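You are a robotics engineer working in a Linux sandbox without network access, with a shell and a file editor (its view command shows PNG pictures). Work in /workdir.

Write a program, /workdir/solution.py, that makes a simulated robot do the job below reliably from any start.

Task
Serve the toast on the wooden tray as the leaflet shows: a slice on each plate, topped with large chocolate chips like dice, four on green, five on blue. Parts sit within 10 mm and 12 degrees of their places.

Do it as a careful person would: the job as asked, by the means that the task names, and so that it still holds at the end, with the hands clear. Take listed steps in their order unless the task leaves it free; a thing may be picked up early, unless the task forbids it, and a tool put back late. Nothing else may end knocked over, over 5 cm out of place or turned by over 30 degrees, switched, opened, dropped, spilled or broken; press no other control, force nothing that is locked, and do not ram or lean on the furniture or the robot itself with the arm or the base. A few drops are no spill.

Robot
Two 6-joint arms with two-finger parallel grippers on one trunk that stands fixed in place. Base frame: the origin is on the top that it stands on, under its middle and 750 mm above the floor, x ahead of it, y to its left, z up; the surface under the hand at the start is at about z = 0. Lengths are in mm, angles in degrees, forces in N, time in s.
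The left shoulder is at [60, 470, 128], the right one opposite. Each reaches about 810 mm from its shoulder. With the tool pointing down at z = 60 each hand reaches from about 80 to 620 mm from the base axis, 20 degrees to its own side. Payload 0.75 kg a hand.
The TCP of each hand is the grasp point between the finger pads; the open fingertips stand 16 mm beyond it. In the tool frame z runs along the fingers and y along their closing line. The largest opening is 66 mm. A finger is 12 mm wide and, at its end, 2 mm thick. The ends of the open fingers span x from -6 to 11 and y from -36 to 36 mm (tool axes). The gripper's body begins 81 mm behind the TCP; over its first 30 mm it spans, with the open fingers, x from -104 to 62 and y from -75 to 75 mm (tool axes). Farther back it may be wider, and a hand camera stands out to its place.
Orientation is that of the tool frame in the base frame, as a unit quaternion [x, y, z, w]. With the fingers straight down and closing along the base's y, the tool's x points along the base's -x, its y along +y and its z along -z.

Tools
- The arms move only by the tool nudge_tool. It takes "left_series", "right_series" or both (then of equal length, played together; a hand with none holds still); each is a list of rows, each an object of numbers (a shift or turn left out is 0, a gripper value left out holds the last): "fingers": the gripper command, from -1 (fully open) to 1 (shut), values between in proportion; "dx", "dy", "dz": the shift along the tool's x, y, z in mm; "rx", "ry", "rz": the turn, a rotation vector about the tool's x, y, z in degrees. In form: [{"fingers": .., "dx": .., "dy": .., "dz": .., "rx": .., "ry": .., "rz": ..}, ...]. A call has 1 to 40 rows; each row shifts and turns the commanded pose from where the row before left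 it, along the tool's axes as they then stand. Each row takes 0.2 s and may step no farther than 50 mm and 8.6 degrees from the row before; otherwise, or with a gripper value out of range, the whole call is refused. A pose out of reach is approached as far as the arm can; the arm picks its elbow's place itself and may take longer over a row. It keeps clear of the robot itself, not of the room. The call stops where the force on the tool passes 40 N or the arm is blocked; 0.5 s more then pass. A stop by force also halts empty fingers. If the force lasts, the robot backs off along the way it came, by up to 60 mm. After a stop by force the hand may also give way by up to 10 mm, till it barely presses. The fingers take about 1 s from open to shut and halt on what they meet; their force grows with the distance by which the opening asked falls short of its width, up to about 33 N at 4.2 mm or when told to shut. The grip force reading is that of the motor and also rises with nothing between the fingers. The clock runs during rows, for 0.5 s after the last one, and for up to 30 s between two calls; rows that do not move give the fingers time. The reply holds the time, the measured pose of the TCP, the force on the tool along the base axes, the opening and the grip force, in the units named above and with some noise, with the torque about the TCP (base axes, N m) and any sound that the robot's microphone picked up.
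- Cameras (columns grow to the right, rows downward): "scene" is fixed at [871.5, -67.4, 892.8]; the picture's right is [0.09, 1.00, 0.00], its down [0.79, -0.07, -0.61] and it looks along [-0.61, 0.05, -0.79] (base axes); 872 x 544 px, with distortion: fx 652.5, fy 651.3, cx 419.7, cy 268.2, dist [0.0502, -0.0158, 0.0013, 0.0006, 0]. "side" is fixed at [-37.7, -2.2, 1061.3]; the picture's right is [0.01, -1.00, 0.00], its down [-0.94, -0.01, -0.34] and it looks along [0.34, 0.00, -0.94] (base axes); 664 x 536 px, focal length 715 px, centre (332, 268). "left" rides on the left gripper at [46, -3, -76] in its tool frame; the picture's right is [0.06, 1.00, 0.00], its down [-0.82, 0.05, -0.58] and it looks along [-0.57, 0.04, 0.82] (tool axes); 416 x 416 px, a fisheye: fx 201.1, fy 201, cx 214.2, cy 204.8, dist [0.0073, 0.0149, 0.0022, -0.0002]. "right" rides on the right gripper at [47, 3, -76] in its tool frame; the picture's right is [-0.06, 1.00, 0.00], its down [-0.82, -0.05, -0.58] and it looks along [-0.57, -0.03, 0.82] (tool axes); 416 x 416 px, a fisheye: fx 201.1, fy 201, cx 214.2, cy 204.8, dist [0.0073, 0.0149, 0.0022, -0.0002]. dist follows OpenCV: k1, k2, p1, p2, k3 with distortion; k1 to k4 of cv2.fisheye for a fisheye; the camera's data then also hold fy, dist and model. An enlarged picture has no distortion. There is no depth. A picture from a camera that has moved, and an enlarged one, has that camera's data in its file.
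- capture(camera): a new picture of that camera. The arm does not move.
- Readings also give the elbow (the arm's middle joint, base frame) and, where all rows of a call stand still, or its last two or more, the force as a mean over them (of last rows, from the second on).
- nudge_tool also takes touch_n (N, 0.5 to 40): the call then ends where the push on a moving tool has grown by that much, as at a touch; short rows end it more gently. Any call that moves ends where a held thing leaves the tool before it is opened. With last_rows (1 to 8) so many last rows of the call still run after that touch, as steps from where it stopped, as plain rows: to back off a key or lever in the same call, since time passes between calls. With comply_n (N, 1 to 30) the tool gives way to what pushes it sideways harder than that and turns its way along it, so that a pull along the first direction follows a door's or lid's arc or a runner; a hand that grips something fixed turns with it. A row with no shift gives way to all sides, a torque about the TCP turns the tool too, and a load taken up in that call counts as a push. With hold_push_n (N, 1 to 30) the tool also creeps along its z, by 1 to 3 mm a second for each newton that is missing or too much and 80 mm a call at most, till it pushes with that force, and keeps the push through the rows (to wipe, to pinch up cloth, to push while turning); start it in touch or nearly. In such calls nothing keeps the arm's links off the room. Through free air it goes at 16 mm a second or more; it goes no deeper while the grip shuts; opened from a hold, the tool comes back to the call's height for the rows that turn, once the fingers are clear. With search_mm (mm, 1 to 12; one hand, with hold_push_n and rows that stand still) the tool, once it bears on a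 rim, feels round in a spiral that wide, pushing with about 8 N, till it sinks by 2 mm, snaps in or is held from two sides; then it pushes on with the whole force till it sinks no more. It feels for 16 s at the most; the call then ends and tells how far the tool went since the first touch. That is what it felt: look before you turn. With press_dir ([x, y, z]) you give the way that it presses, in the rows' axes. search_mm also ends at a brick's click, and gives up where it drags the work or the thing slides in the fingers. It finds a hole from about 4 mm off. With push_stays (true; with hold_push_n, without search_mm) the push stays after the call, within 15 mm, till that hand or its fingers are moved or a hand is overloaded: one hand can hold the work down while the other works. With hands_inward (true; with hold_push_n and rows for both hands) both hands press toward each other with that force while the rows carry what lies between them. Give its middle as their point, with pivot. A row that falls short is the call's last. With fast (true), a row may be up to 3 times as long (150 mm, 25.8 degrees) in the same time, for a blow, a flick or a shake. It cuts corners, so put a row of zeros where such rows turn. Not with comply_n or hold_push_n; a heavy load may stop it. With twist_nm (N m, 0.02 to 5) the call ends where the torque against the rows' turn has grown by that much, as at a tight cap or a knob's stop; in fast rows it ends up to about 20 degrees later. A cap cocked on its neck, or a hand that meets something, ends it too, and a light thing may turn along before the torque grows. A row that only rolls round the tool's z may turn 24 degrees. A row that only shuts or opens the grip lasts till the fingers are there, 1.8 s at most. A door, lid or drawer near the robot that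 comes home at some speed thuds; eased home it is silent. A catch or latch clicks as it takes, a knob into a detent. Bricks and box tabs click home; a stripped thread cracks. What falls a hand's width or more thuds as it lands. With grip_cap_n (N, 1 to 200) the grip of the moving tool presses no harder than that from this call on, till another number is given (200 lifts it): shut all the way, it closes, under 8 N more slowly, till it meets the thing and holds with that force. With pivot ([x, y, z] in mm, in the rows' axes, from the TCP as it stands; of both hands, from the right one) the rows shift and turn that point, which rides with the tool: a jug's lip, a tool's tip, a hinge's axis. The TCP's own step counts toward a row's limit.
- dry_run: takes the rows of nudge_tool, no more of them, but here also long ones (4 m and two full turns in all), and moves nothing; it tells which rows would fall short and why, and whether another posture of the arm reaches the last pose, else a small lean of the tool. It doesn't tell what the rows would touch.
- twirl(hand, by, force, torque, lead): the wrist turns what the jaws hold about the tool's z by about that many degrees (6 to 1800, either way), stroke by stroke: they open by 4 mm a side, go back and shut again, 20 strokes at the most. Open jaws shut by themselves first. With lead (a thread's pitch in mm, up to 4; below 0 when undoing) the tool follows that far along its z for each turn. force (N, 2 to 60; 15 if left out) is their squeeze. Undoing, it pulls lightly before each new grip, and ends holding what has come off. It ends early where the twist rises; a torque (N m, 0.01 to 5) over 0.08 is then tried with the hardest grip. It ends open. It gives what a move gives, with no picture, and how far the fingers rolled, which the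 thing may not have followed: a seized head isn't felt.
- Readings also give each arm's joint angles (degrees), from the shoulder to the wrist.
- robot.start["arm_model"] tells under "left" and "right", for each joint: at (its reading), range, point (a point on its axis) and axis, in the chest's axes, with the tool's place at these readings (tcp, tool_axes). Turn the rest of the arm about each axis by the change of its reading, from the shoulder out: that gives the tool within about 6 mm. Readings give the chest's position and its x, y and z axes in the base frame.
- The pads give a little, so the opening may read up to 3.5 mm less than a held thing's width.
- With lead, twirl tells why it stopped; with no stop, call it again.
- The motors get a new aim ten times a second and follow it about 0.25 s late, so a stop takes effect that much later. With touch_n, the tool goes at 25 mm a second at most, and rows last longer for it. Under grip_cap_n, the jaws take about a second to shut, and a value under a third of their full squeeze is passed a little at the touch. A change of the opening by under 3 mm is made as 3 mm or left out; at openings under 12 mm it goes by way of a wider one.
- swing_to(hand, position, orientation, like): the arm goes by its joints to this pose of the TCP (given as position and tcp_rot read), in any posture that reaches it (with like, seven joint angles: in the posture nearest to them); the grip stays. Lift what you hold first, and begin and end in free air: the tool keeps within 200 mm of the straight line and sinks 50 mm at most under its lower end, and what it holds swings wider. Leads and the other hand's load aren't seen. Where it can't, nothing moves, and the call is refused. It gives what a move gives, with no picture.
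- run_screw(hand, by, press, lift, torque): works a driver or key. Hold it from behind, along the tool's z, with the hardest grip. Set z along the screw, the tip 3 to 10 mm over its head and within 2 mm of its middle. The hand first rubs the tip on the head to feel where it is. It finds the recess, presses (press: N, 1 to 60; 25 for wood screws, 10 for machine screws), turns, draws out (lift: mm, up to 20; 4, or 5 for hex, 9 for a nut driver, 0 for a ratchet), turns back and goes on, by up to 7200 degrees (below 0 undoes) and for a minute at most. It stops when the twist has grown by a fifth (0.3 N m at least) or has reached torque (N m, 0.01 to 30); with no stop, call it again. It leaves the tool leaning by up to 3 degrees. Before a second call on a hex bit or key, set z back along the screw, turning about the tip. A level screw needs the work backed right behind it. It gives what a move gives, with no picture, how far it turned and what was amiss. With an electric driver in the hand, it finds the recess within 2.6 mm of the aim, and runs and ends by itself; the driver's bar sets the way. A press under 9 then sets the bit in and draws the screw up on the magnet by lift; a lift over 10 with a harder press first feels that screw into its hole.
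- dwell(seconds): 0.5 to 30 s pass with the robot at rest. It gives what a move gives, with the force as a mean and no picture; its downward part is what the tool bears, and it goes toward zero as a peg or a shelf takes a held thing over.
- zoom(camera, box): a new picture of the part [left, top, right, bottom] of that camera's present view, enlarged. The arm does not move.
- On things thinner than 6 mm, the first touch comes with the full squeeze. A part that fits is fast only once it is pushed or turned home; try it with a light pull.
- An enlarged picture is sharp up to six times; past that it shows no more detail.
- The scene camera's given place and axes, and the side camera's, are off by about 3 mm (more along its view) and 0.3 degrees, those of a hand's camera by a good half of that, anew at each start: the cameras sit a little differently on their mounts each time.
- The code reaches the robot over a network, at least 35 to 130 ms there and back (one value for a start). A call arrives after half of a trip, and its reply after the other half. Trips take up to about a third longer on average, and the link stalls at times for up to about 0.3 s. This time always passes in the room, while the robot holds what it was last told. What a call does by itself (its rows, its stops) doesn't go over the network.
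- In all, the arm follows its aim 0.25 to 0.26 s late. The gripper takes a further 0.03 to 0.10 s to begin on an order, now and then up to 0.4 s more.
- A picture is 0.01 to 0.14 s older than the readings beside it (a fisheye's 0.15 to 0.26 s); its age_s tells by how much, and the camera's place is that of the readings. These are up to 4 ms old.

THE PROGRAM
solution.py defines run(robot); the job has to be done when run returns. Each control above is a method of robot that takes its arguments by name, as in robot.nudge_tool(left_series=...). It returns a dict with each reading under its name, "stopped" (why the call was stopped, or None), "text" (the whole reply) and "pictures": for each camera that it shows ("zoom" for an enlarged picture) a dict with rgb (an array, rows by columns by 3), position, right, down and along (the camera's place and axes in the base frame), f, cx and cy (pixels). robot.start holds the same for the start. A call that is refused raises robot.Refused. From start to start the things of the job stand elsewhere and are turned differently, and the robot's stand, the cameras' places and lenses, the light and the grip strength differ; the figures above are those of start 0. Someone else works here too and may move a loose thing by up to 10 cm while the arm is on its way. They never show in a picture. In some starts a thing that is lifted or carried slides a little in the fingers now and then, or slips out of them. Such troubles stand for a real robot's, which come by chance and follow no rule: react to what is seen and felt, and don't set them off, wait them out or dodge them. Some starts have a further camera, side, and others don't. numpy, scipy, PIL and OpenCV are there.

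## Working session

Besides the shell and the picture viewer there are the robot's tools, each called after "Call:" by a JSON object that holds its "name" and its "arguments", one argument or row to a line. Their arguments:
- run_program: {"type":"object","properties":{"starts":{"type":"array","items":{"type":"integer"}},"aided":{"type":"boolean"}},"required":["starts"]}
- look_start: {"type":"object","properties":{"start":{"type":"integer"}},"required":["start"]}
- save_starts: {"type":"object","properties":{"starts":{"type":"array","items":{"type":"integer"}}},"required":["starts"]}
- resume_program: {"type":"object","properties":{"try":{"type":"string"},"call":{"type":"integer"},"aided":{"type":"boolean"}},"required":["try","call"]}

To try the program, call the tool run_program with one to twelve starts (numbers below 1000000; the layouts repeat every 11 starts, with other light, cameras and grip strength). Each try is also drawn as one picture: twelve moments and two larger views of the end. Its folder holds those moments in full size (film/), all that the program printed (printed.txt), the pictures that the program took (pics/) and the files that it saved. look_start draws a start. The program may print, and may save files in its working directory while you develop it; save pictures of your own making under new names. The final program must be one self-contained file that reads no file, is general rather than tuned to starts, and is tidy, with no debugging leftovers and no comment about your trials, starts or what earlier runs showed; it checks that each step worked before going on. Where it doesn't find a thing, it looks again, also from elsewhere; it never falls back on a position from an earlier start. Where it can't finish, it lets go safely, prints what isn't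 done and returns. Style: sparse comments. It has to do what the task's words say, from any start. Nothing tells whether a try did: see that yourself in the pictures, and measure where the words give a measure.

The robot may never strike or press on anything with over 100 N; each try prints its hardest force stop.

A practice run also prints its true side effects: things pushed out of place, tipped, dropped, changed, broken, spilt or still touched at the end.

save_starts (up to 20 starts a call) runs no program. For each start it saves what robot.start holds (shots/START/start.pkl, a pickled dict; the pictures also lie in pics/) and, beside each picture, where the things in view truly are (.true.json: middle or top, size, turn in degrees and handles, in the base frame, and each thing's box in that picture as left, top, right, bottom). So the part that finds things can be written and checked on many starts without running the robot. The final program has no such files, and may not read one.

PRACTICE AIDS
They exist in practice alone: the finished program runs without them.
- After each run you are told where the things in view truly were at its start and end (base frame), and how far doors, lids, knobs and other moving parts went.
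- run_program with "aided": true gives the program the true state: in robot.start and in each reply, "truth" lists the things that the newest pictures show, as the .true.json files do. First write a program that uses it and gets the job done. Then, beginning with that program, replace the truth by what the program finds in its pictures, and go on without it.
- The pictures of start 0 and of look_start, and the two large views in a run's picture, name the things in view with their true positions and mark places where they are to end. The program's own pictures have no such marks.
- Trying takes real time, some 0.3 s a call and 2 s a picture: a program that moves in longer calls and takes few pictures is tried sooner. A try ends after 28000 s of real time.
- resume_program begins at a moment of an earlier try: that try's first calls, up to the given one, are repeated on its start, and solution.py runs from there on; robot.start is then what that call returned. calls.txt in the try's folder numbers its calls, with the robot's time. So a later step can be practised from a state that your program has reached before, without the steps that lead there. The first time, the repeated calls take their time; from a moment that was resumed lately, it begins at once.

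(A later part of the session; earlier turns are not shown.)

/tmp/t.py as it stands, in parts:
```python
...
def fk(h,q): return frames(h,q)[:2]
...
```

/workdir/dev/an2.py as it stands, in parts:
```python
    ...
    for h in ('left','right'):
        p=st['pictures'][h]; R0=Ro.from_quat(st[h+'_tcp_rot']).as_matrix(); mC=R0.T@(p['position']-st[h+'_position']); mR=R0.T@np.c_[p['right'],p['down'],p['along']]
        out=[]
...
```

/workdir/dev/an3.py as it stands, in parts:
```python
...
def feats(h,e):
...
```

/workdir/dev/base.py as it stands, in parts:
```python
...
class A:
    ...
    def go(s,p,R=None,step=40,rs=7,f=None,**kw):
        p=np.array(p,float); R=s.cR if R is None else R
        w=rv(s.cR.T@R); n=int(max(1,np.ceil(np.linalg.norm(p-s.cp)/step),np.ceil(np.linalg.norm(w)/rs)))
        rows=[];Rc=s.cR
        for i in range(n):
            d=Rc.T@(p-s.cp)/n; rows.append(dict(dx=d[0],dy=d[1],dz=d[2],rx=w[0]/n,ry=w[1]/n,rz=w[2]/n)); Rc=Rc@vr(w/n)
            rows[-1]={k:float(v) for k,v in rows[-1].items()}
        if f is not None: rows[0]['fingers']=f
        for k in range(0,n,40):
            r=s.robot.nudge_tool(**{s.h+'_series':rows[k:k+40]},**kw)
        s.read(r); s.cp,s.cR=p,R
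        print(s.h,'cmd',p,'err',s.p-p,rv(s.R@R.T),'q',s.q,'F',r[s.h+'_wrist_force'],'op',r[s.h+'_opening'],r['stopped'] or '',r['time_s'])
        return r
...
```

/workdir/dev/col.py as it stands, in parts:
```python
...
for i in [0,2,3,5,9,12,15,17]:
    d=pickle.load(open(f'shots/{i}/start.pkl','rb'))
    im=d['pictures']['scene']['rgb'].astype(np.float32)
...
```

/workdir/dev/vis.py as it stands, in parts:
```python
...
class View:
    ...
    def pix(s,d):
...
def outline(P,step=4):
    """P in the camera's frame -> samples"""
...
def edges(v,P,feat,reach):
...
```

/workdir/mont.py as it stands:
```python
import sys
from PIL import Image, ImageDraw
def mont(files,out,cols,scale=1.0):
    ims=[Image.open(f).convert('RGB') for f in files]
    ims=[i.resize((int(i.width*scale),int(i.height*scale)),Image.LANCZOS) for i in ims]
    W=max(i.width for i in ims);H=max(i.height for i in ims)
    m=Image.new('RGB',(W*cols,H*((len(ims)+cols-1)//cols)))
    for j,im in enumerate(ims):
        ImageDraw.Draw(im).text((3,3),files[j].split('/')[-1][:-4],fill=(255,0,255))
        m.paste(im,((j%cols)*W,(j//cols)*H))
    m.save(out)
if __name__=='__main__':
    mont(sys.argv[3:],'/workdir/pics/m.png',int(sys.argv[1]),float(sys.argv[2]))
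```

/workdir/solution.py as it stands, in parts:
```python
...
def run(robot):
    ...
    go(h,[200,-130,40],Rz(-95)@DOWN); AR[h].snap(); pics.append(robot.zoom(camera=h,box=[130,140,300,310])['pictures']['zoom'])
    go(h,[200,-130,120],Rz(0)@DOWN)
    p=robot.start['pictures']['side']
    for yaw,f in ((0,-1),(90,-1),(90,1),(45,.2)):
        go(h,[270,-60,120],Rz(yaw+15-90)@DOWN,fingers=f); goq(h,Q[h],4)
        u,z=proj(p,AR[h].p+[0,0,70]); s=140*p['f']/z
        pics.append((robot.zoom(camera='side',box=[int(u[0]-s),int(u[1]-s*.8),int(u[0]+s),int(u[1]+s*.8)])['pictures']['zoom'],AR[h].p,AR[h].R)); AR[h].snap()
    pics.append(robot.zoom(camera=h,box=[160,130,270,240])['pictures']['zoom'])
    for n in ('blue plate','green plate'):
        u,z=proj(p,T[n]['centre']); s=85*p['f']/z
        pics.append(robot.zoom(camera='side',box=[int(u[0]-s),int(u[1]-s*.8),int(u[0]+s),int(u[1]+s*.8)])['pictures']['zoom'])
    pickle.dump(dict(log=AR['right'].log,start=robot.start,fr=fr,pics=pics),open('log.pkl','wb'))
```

Call:
{"name": "run_program", "arguments": {
  "starts": [16],
  "aided": true
}}

```text
start 16: the program crashed; ended at 153 s after 114 calls; force stops 0; side effects: none; picture: runs/008_start16/film.png
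truly, at the start (base frame, mm): wooden tray middle [269.0, 9.0, 9.0], turned -15.0 degrees; green plate middle [179.0, 287.0, 10.0], turned -48.0 degrees; toast slice middle [413.0, 270.0, 67.0], turned -106.0 degrees; large chocolate chip middle [448.0, -435.0, 10.0], turned -90.0 degrees; large chocolate chip middle [481.0, -411.0, 10.0], turned -43.0 degrees; large chocolate chip middle [482.0, -370.0, 10.0], turned 4.0 degrees; large chocolate chip middle [451.0, -344.0, 10.0], turned 51.0 degrees; blue plate middle [166.0, -261.0, 10.0], turned 12.0 degrees; toast slice middle [463.0, 256.0, 67.0], turned -106.0 degrees; large chocolate chip middle [411.0, -351.0, 10.0], turned 98.0 degrees; large chocolate chip middle [392.0, -387.0, 10.0], turned 145.0 degrees; large chocolate chip middle [408.0, -424.0, 10.0], turned -168.0 degrees; large chocolate chip middle [452.0, -400.0, 10.0], turned -121.0 degrees; large chocolate chip middle [425.0, -379.0, 10.0], turned -74.0 degrees; wide yellow dish middle [439.0, -389.0, 16.0], turned -90.0 degrees; leaflet middle [616.0, -14.0, 133.0], turned -89.0 degrees
truly, at the end (base frame, mm): wooden tray middle [269.0, 9.0, 9.0], turned -15.0 degrees; green plate middle [179.0, 287.0, 10.0], turned -48.0 degrees; toast slice middle [413.0, 270.0, 67.0], turned -106.0 degrees; large chocolate chip middle [448.0, -435.0, 10.0], turned -90.0 degrees; large chocolate chip middle [481.0, -411.0, 10.0], turned -43.0 degrees; large chocolate chip middle [482.0, -370.0, 10.0], turned 4.0 degrees; large chocolate chip middle [451.0, -344.0, 10.0], turned 51.0 degrees; blue plate middle [166.0, -261.0, 10.0], turned 12.0 degrees; toast slice middle [463.0, 256.0, 67.0], turned -106.0 degrees; large chocolate chip middle [411.0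, -351.0, 10.0], turned 98.0 degrees; large chocolate chip middle [392.0, -387.0, 10.0], turned 145.0 degrees; large chocolate chip middle [408.0, -424.0, 10.0], turned -168.0 degrees; large chocolate chip middle [452.0, -400.0, 10.0], turned -121.0 degrees; large chocolate chip middle [425.0, -379.0, 10.0], turned -74.0 degrees; wooden toast stand middle [438.0, 263.0, 28.0], turned -106.0 degrees; leaflet middle [616.0, -14.0, 133.0], turned -89.0 degrees
before swing [ 3.1 -0.4  3.1] [ 0.   0.6 -0.2]
after swing [ 1.2  0.  -4.7] [ 0.3  1.1 -0.2] 3.7 0.4871687889099121 0.2, 91.2, 26.9]
right_elbow: [11.0, -495.0, 428.9]
chest position: [0.0, -0.0, 128.1]
chest axes: [[1.0, 0.0, 0.0], [0.0, 1.0, 0.0], [0.0, 0.0, 1.0]]
before swing [-1.9  1.1 -1.7] [-0.   1.   0.1]
after swing [-0.4  0.6 -1.7] [0.1 0.7 0.2] 5.8 0.4614098072052002 0.2, 95.5, 10.3]
right_elbow: [38.0, -474.0, 432.8]
chest position: [0.0, -0.0, 128.1]
chest axes: [[1.0, 0.0, 0.0], [0.0, 1.0, 0.0], [0.0, 0.0, 1.0]]
Traceback (most recent call last):
  File "solution.py", line 100, in run
    pics.append(robot.zoom(camera='side',box=[int(u[0]-s),int(u[1]-s*.8),int(u[0]+s),int(u[1]+s*.8)])['pictures']['zoom'])
                ~~~~~~~~~~^^^^^^^^^^^^^^^^^^^^^^^^^^^^^^^^^^^^^^^^^^^^^^^^^^^^^^^^^^^^^^^^^^^^^^^^^^^
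Refused: 554 is not a number from 0 to 536
```

```bash
cd /workdir; sed -i "s/for n in ('blue plate','green plate'):/for n in ('blue plate',):/" solution.py; python3 mont.py 3 0.85 $(ls runs/008_start16/pics/*zoom.png | sed -n '1,7p') $(ls runs/008_start16/pics/*right.png | tail -2)
```

```text
(no output)
```

View /workdir/pics/m.png

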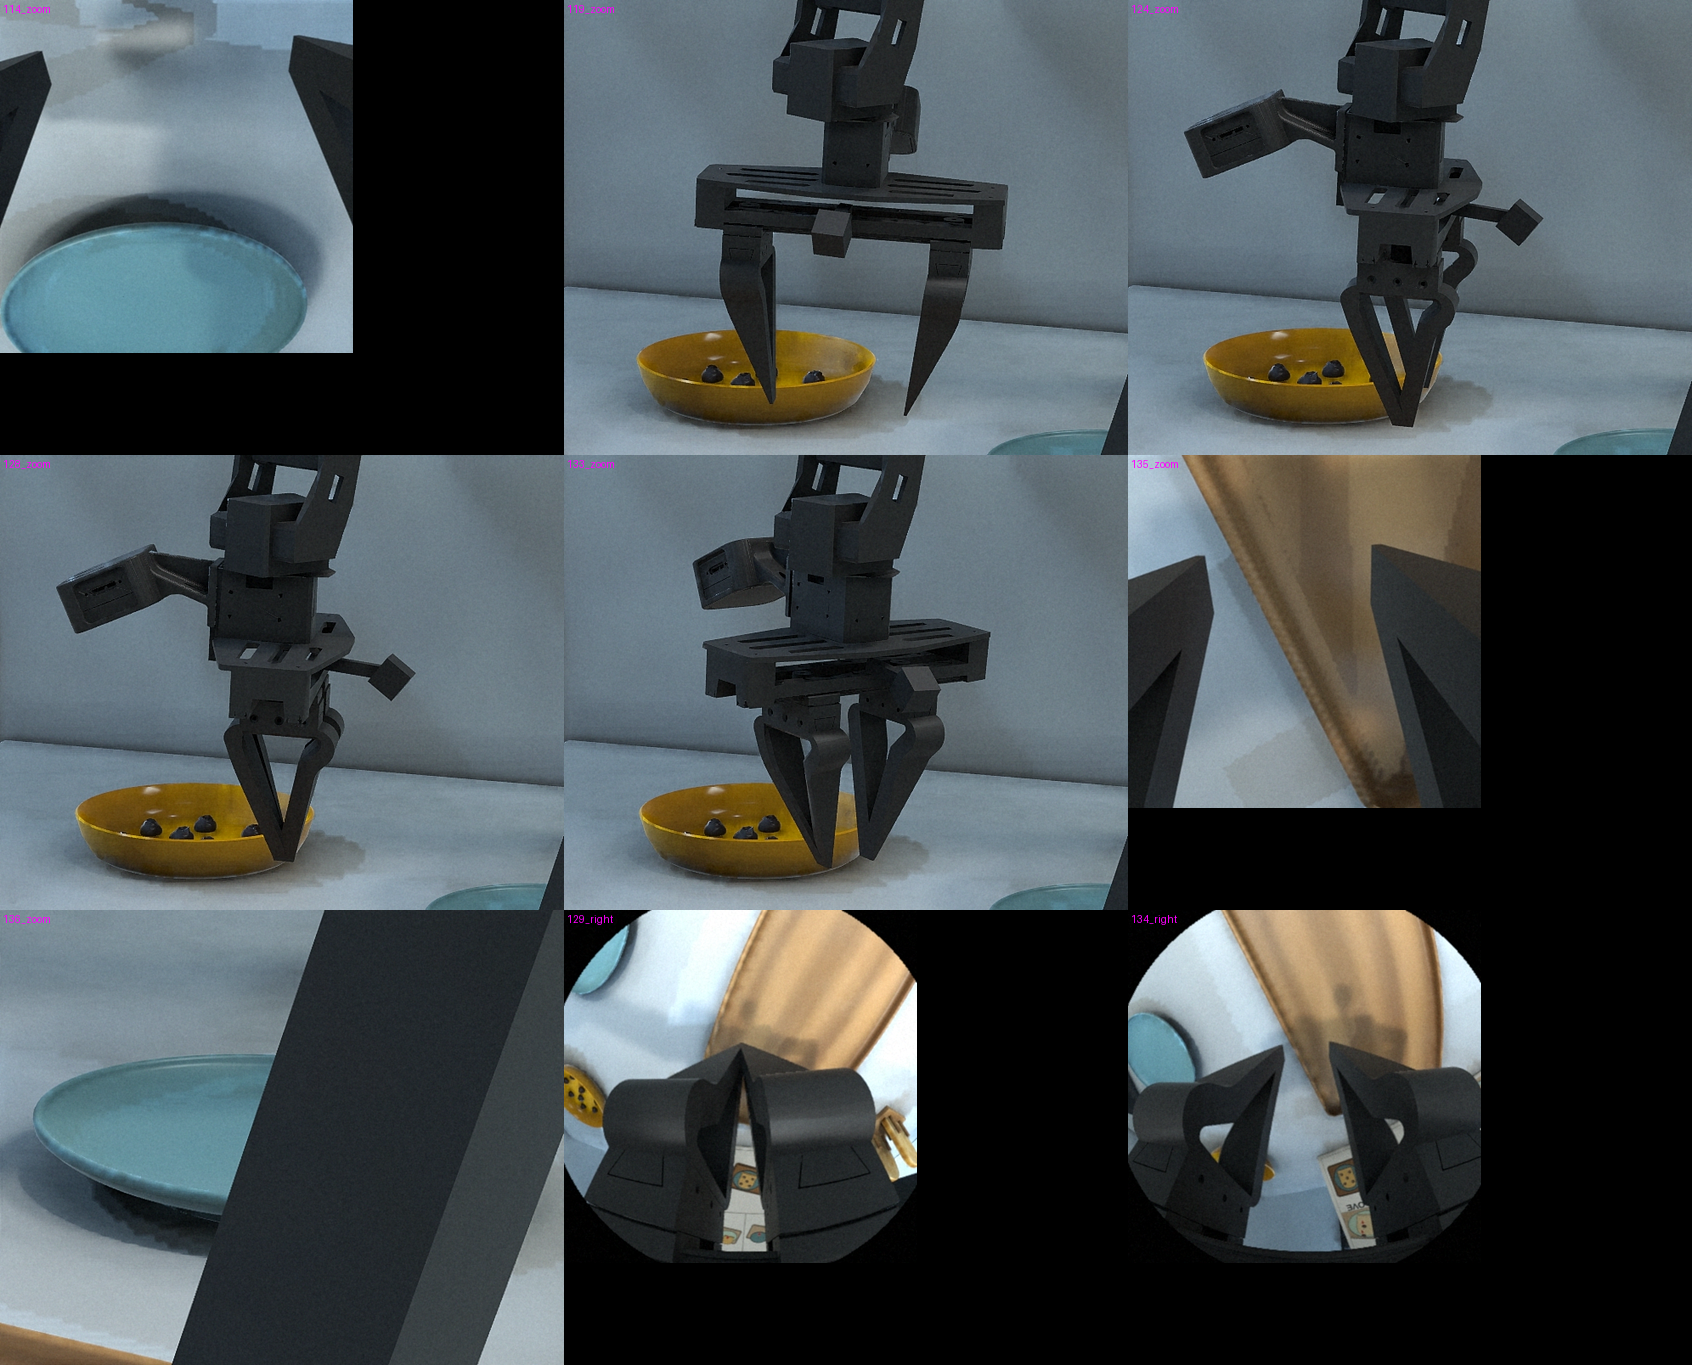

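Call:
{"name": "run_program", "arguments": {
  "starts": [16],
  "aided": true
}}

```text
start 16: the program ran to its end; ended at 152 s after 113 calls; force stops 0; side effects: none; picture: runs/009_start16/film.png
truly, at the start (base frame, mm): wooden tray middle [269.0, 9.0, 9.0], turned -15.0 degrees; green plate middle [179.0, 287.0, 10.0], turned -48.0 degrees; toast slice middle [413.0, 270.0, 67.0], turned -106.0 degrees; large chocolate chip middle [448.0, -435.0, 10.0], turned -90.0 degrees; large chocolate chip middle [481.0, -411.0, 10.0], turned -43.0 degrees; large chocolate chip middle [482.0, -370.0, 10.0], turned 4.0 degrees; large chocolate chip middle [451.0, -344.0, 10.0], turned 51.0 degrees; blue plate middle [166.0, -261.0, 10.0], turned 12.0 degrees; toast slice middle [463.0, 256.0, 67.0], turned -106.0 degrees; large chocolate chip middle [411.0, -351.0, 10.0], turned 98.0 degrees; large chocolate chip middle [392.0, -387.0, 10.0], turned 145.0 degrees; large chocolate chip middle [408.0, -424.0, 10.0], turned -168.0 degrees; large chocolate chip middle [452.0, -400.0, 10.0], turned -121.0 degrees; large chocolate chip middle [425.0, -379.0, 10.0], turned -74.0 degrees; wide yellow dish middle [439.0, -389.0, 16.0], turned -90.0 degrees; leaflet middle [616.0, -14.0, 133.0], turned -89.0 degrees
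truly, at the end (base frame, mm): wooden tray middle [269.0, 9.0, 9.0], turned -15.0 degrees; green plate middle [179.0, 287.0, 10.0], turned -48.0 degrees; toast slice middle [413.0, 270.0, 67.0], turned -106.0 degrees; large chocolate chip middle [448.0, -435.0, 10.0], turned -90.0 degrees; large chocolate chip middle [481.0, -411.0, 10.0], turned -43.0 degrees; large chocolate chip middle [482.0, -370.0, 10.0], turned 4.0 degrees; large chocolate chip middle [451.0, -344.0, 10.0], turned 51.0 degrees; blue plate middle [166.0, -261.0, 10.0], turned 12.0 degrees; toast slice middle [463.0, 256.0, 67.0], turned -106.0 degrees; large chocolate chip middle [411.0, -351.0, 10.0], turned 98.0 degrees; large chocolate chip middle [392.0, -387.0, 10.0], turned 145.0 degrees; large chocolate chip middle [408.0, -424.0, 10.0], turned -168.0 degrees; large chocolate chip middle [452.0, -400.0, 10.0], turned -121.0 degrees; large chocolate chip middle [425.0, -379.0, 10.0], turned -74.0 degrees; wooden toast stand middle [438.0, 263.0, 28.0], turned -106.0 degrees; leaflet middle [616.0, -14.0, 133.0], turned -89.0 degrees
before swing [ 3.1 -0.2  2.9] [ 0.   0.7 -0.1]
after swing [ 1.  0. -5.] [ 0.   1.1 -0.2] 3.7 0.4306347370147705 0.2, 91.2, 26.9]
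right_elbow: [11.0, -495.0, 428.9]
chest position: [0.0, -0.0, 128.1]
chest axes: [[1.0, 0.0, 0.0], [0.0, 1.0, 0.0], [0.0, 0.0, 1.0]]
before swing [-1.9  1.1 -1.7] [-0.   1.   0.1]
after swing [-0.4  0.6 -1.7] [0.1 0.7 0.2] 5.8 0.41861605644226074 0.2, 95.5, 10.3]
right_elbow: [38.0, -474.0, 432.8]
chest position: [0.0, -0.0, 128.1]
chest axes: [[1.0, 0.0, 0.0], [0.0, 1.0, 0.0], [0.0, 0.0, 1.0]]
```

```bash
cd /workdir
cat > dev/fr.py <<'E'
import sys,pickle; sys.path.insert(0,'dev')
from an3 import *
np.set_printoptions(precision=2)
D=pickle.load(open(sys.argv[1],'rb'))
for h in ('left','right'):
    fr=[e for e in D['fr'] if e['h']==h]
    qm=np.array([e['qm'] for e in fr]); qc=np.array([e['q'] for e in fr]); lag=(qc-qm)[1:]; mv=np.diff(qm,axis=0)
    tau=np.array([feats(h,dict(q=e['qm'],qc=e['q'],q0=e['q0']))[1] for e in fr])[1:]
    print(h,'fk err',np.array([fk(h,e['qm'])[0]-e['p'] for e in fr]).std(0),np.array([fk(h,e['qm'])[0]-e['p'] for e in fr]).mean(0))
    for j in range(6):
        m=abs(mv[:,j])>.15; s=np.sign(mv[m,j]); t=tau[m,j]; big=abs(mv[m,j])>5
        X=np.c_[np.ones(m.sum()),t,s,s*abs(t),s*big]; th=np.linalg.solve(X.T@X+1e-3*np.eye(5),X.T@lag[m,j])
        print(j,m.sum(),'b,bt,d,dt,dbig',th.round(3).tolist(),'rms %.2f'%(lag[m,j]-X@th).std(),'tau',t.min().round(1),t.max().round(1))
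    if h=='right':
        for i in range(8,26): print('cmd',np.diff(qc,axis=0)[i,:3],'mv',mv[i,:3],'lag',lag[i],tau[i,1].round(1))
E
timeout 100 python3 dev/fr.py runs/009_start16/log.pkl
```

```text
left fk err [0.25 0.22 0.39] [ 0.07 -0.33 -0.09]
0 33 b,bt,d,dt,dbig [-0.108, 0.0, 0.134, 0.0, 0.026] rms 0.17 tau 0.0 0.0
1 24 b,bt,d,dt,dbig [-0.254, -0.119, 0.099, 0.088, 0.05] rms 0.16 tau 1.9 8.6
2 27 b,bt,d,dt,dbig [0.058, -0.118, 0.661, -0.063, 0.029] rms 0.15 tau 3.7 4.1
3 34 b,bt,d,dt,dbig [0.074, -2.579, 0.082, -0.28, 0.0] rms 0.26 tau -0.0 0.0
4 33 b,bt,d,dt,dbig [-0.035, -0.254, 0.336, -0.356, 0.083] rms 0.17 tau -0.0 0.5
5 38 b,bt,d,dt,dbig [-0.205, -0.0, 0.019, -0.0, -0.232] rms 0.29 tau -0.0 0.0
right fk err [0.25 0.26 0.32] [ 0.2   0.22 -0.19]
0 43 b,bt,d,dt,dbig [0.076, 0.0, 0.132, 0.0, 0.079] rms 0.13 tau 0.0 0.0
1 31 b,bt,d,dt,dbig [-0.144, -0.146, 0.168, 0.078, 0.039] rms 0.17 tau 1.9 8.6
2 36 b,bt,d,dt,dbig [1.021, -0.347, 0.115, 0.061, 0.074] rms 0.21 tau 3.1 4.1
3 39 b,bt,d,dt,dbig [-0.142, -2.631, 0.075, 4.014, 0.0] rms 0.32 tau -0.0 0.0
4 45 b,bt,d,dt,dbig [-0.149, -0.171, 0.112, 0.287, 0.031] rms 0.23 tau -0.1 0.5
5 44 b,bt,d,dt,dbig [0.185, 0.0, 0.077, -0.0, 0.097] rms 0.33 tau -0.0 0.0
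cmd [ 0.32 -0.97  0.88] mv [ 0.2  0.  -0.1] lag [ 0.27 -1.41  0.01 -0.21 -0.52  0.2 ] 7.7
cmd [ 0.26  0.67 -2.  ] mv [ 0.4  0.  -1. ] lag [ 0.13 -0.74 -1.    0.21 -0.14 -0.04] 7.8
cmd [-0.53 -1.47  1.16] mv [-0.2 -0.2  0.1] lag [-0.2  -2.01  0.06 -0.07  0.18  0.01] 7.7
cmd [-0.87  2.2  -1.99] mv [-0.9  0.6 -1.2] lag [-0.16 -0.4  -0.72  0.35 -0.7   0.05] 7.8
cmd [ 1.93 -0.48  0.  ] mv [ 1.7  0.  -0.5] lag [ 0.07 -0.89 -0.22 -0.18 -0.58  0.12] 7.8
cmd [-1.49  0.68  0.77] mv [-1.5  0.4  0.2] lag [ 0.08 -0.61  0.34 -0.23 -0.33  0.12] 7.8
cmd [-1.44 -0.93  0.04] mv [-1.4  0.1  0. ] lag [ 0.04 -1.63  0.39  0.1  -0.4   0.12] 7.8
cmd [ 1.86  8.09 -9.59] mv [ 1.6  7.1 -8.6] lag [ 0.3  -0.64 -0.6   0.   -0.56  0.  ] 8.5
cmd [ 0.18  0.34 -1.02] mv [ 0.3  0.1 -0.5] lag [ 0.18 -0.4  -1.12  0.17  0.39 -0.2 ] 8.5
cmd [-0.95 -0.55  0.39] mv [-0.9  0.2 -0.5] lag [ 0.13 -1.15 -0.23 -0.31 -0.88  0.02] 8.6
cmd [2.64 0.21 1.05] mv [ 2.8 -0.1  1.2] lag [-0.03 -0.84 -0.38  0.24  0.05  0.27] 8.5
cmd [-2.69 -1.05 -0.9 ] mv [-2.7  0.1 -0.3] lag [-0.02 -1.99 -0.98 -0.25 -0.38 -0.15] 8.6
cmd [-1.13  2.86  0.37] mv [-1.1  0.9  0. ] lag [-0.05 -0.03 -0.61 -0.23  0.06 -0.1 ] 8.6
cmd [ 1.66 -3.17 -1.09] mv [ 1.5 -1.  -0.8] lag [ 0.11 -2.2  -0.9   0.16 -0.24  0.02] 8.6
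cmd [1.77 1.38 1.81] mv [1.9 0.  0.9] lag [-0.02 -0.82  0.01 -0.04 -0.03 -0.34] 8.5
cmd [  8.93 -25.49  44.87] mv [  8.6 -24.7  44.9] lag [ 0.31 -1.61 -0.01 -0.6  -0.28  0.7 ] 6.0
cmd [ 0.63  1.95 -1.95] mv [ 0.5  0.7 -1.3] lag [ 0.44 -0.36 -0.66 -0.96 -0.61  1.47] 6.1
cmd [-2.34 -2.59  2.21] mv [-2.  -1.2  1.4] lag [ 0.11 -1.75  0.15 -0.7   0.02  1.07] 6.0
```

```bash
cd /workdir
cat > dev/shape.py <<'E'
import sys,pickle,json; sys.path.insert(0,'dev')
from vis import *
from scipy.optimize import least_squares
V=[]
for i in range(20):
    d=pickle.load(open(f'shots/{i}/start.pkl','rb'))
    for h in ('left','right'):
        v=View(d['pictures'][h]); R0=Ro.from_quat(d[h+'_tcp_rot']).as_matrix(); v.mC=R0.T@(v.C-d[h+'_position']); v.mR=R0.T@v.R; v.op=d[h+'_opening']
        v.F['f']=np.clip(1-cv2.GaussianBlur(v.rgb,(0,0),.5).mean(2)/150,-.5,1)*1.5; v.ok[:]=1; V.append(v)
def finger(p,w,s):
    a0,a1,t,zt,s0,s1,sy=p; L=45
    return np.array([[x,s*(w/2+y),z] for z,xs,ys in ((zt,(a0,a1),(0,t)),(zt-L,(a0-s0*L,a1+s1*L),(0,t+sy*L))) for x in xs for y in ys])
p=np.array([-6,6,2,16,.3,.3,.3]); D=np.zeros((len(V),3))
import vis
for it,reach in enumerate((8,6,4,3,3,3)):
    obs=[]
    for k,v in enumerate(V):
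        for s in (1,-1):
            P=(finger(p,v.op,s)-v.mC-D[k])@v.mR
            vis.outline.__defaults__=(1.5,)
            X,n,t,u=edges(v,P,'f',reach); Xt=X@v.mR.T+v.mC+D[k]; m=Xt[:,2]>-12
            F=finger(p,v.op,s); f=(p[3]-Xt[m,2])/45; lo=F[0]+(F[4]-F[0])*f[:,None]; hi=F[3]+(F[7]-F[3])*f[:,None]
            obs.append((k,s,f,((Xt[m]-lo)/(hi-lo+1e-9))[:,:2],n[m],t[m]))
    def res(z):
        p=z[:7]; D=z[7:].reshape(-1,3); r=[]
        for k,s,f,ab,n,t in obs:
            v=V[k]; F=finger(p,v.op,s); lo=F[0]+(F[4]-F[0])*f[:,None]; hi=F[3]+(F[7]-F[3])*f[:,None]; X=lo+(hi-lo)*np.c_[ab,0*f]
            r.append(((v.pix((X-v.mC-D[k])@v.mR)-t)*n).sum(1))
        return np.r_[np.concatenate(r),D.ravel()*.1,D.mean(0)*30]
    o=least_squares(res,np.r_[p,D.ravel()],loss='soft_l1',f_scale=.5,max_nfev=6); p=o.x[:7]; D=o.x[7:].reshape(-1,3)
    print(p.round(2).tolist(),np.median(abs(o.fun)).round(3),len(o.fun),D.std(0).round(2).tolist())
print(D[::2].mean(0),D[1::2].mean(0)); print(D[:8])
# leaflet
d=pickle.load(open('shots/5/start.pkl','rb')); v=View(d['pictures']['scene'])
from PIL import Image
z=json.load(open('runs/002_start5/pics/001_zoom.json')); z['rgb']=np.array(Image.open('runs/002_start5/pics/001_zoom.png').convert('RGB')); vz=View(z)
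def hit(v,u,h):
    p=v.pic; r=v.R@[(u[0]-p['cx'])/p['f'],(u[1]-p['cy'])/p['f'],1]; return v.C+r*(h-v.C[2])/r[2]
bl,br,tr=hit(vz,(89,434),3),hit(vz,(707,504),3),hit(vz,(793,52),265); print(bl,br,tr,np.linalg.norm(br-bl),np.linalg.norm(tr-br))
print('table corner',hit(v,(736,115),0),hit(v,(825,470),0))
U,W=np.meshgrid(np.arange(420),np.arange(297)); P=bl+U.reshape(-1,1)*(br-bl)/420+(296-W.reshape(-1,1))*(tr-br)/297
uv=vz.pix((P-vz.C)@vz.R).astype(np.float32).reshape(297,420,2); im=cv2.resize(cv2.remap(z['rgb'][...,::-1].copy(),uv[...,0],uv[...,1],cv2.INTER_LINEAR),None,fx=2,fy=2)
for x in range(0,420,50): cv2.putText(im,str(x-210),(x*2,590),0,.4,(255,0,0)); cv2.line(im,(x*2,570),(x*2,594),(255,0,0))
for y in range(0,297,50): cv2.putText(im,str(y),(0,594-y*2),0,.4,(255,0,0)); cv2.line(im,(0,594-y*2),(20,594-y*2),(255,0,0))
cv2.imwrite('pics/m.png',im)
E
timeout 550 python3 dev/shape.py
```

```text
[-5.96, 6.1, 2.02, 16.02, -0.1, 0.28, 0.32] 3.316 3749 [0.0, 0.0, 0.0]
[-5.96, 6.11, 2.02, 16.02, -0.1, 0.35, 0.34] 2.421 3729 [0.0, 0.0, 0.0]
[-2.59, 9.05, 2.4, 15.87, 0.09, 0.25, -0.01] 0.529 3259 [0.76, 0.94, 0.28]
[-2.59, 9.06, 2.4, 15.87, 0.09, 0.32, 0.02] 0.831 3627 [0.76, 0.94, 0.28]
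[-2.59, 9.06, 2.4, 15.87, 0.09, 0.32, 0.02] 0.819 3727 [0.76, 0.94, 0.28]
[-2.59, 9.06, 2.4, 15.87, 0.09, 0.32, 0.02] 0.819 3727 [0.76, 0.94, 0.28]
[-0.1  0.2  0. ] [-0.2 -0.2 -0. ]
[[-1.5  0.6 -0.3]
 [-0.3  0.  -0.2]
 [-0.4 -0.1  0.3]
 [-0.9 -0.1 -0.4]
 [ 0.3  0.7  0.5]
 [ 0.9 -1.5  0.4]
 [ 0.4  0.9  0. ]
 [ 1.5  1.   0.4]]
[519.9 193.7   3. ] [ 526.5 -227.5    3. ] [ 676.6 -225.1  265. ] 421.21379330555766 301.96592317630206
table corner [ 737.  -627.1    0. ] [  95.4 -753.     0. ]
```

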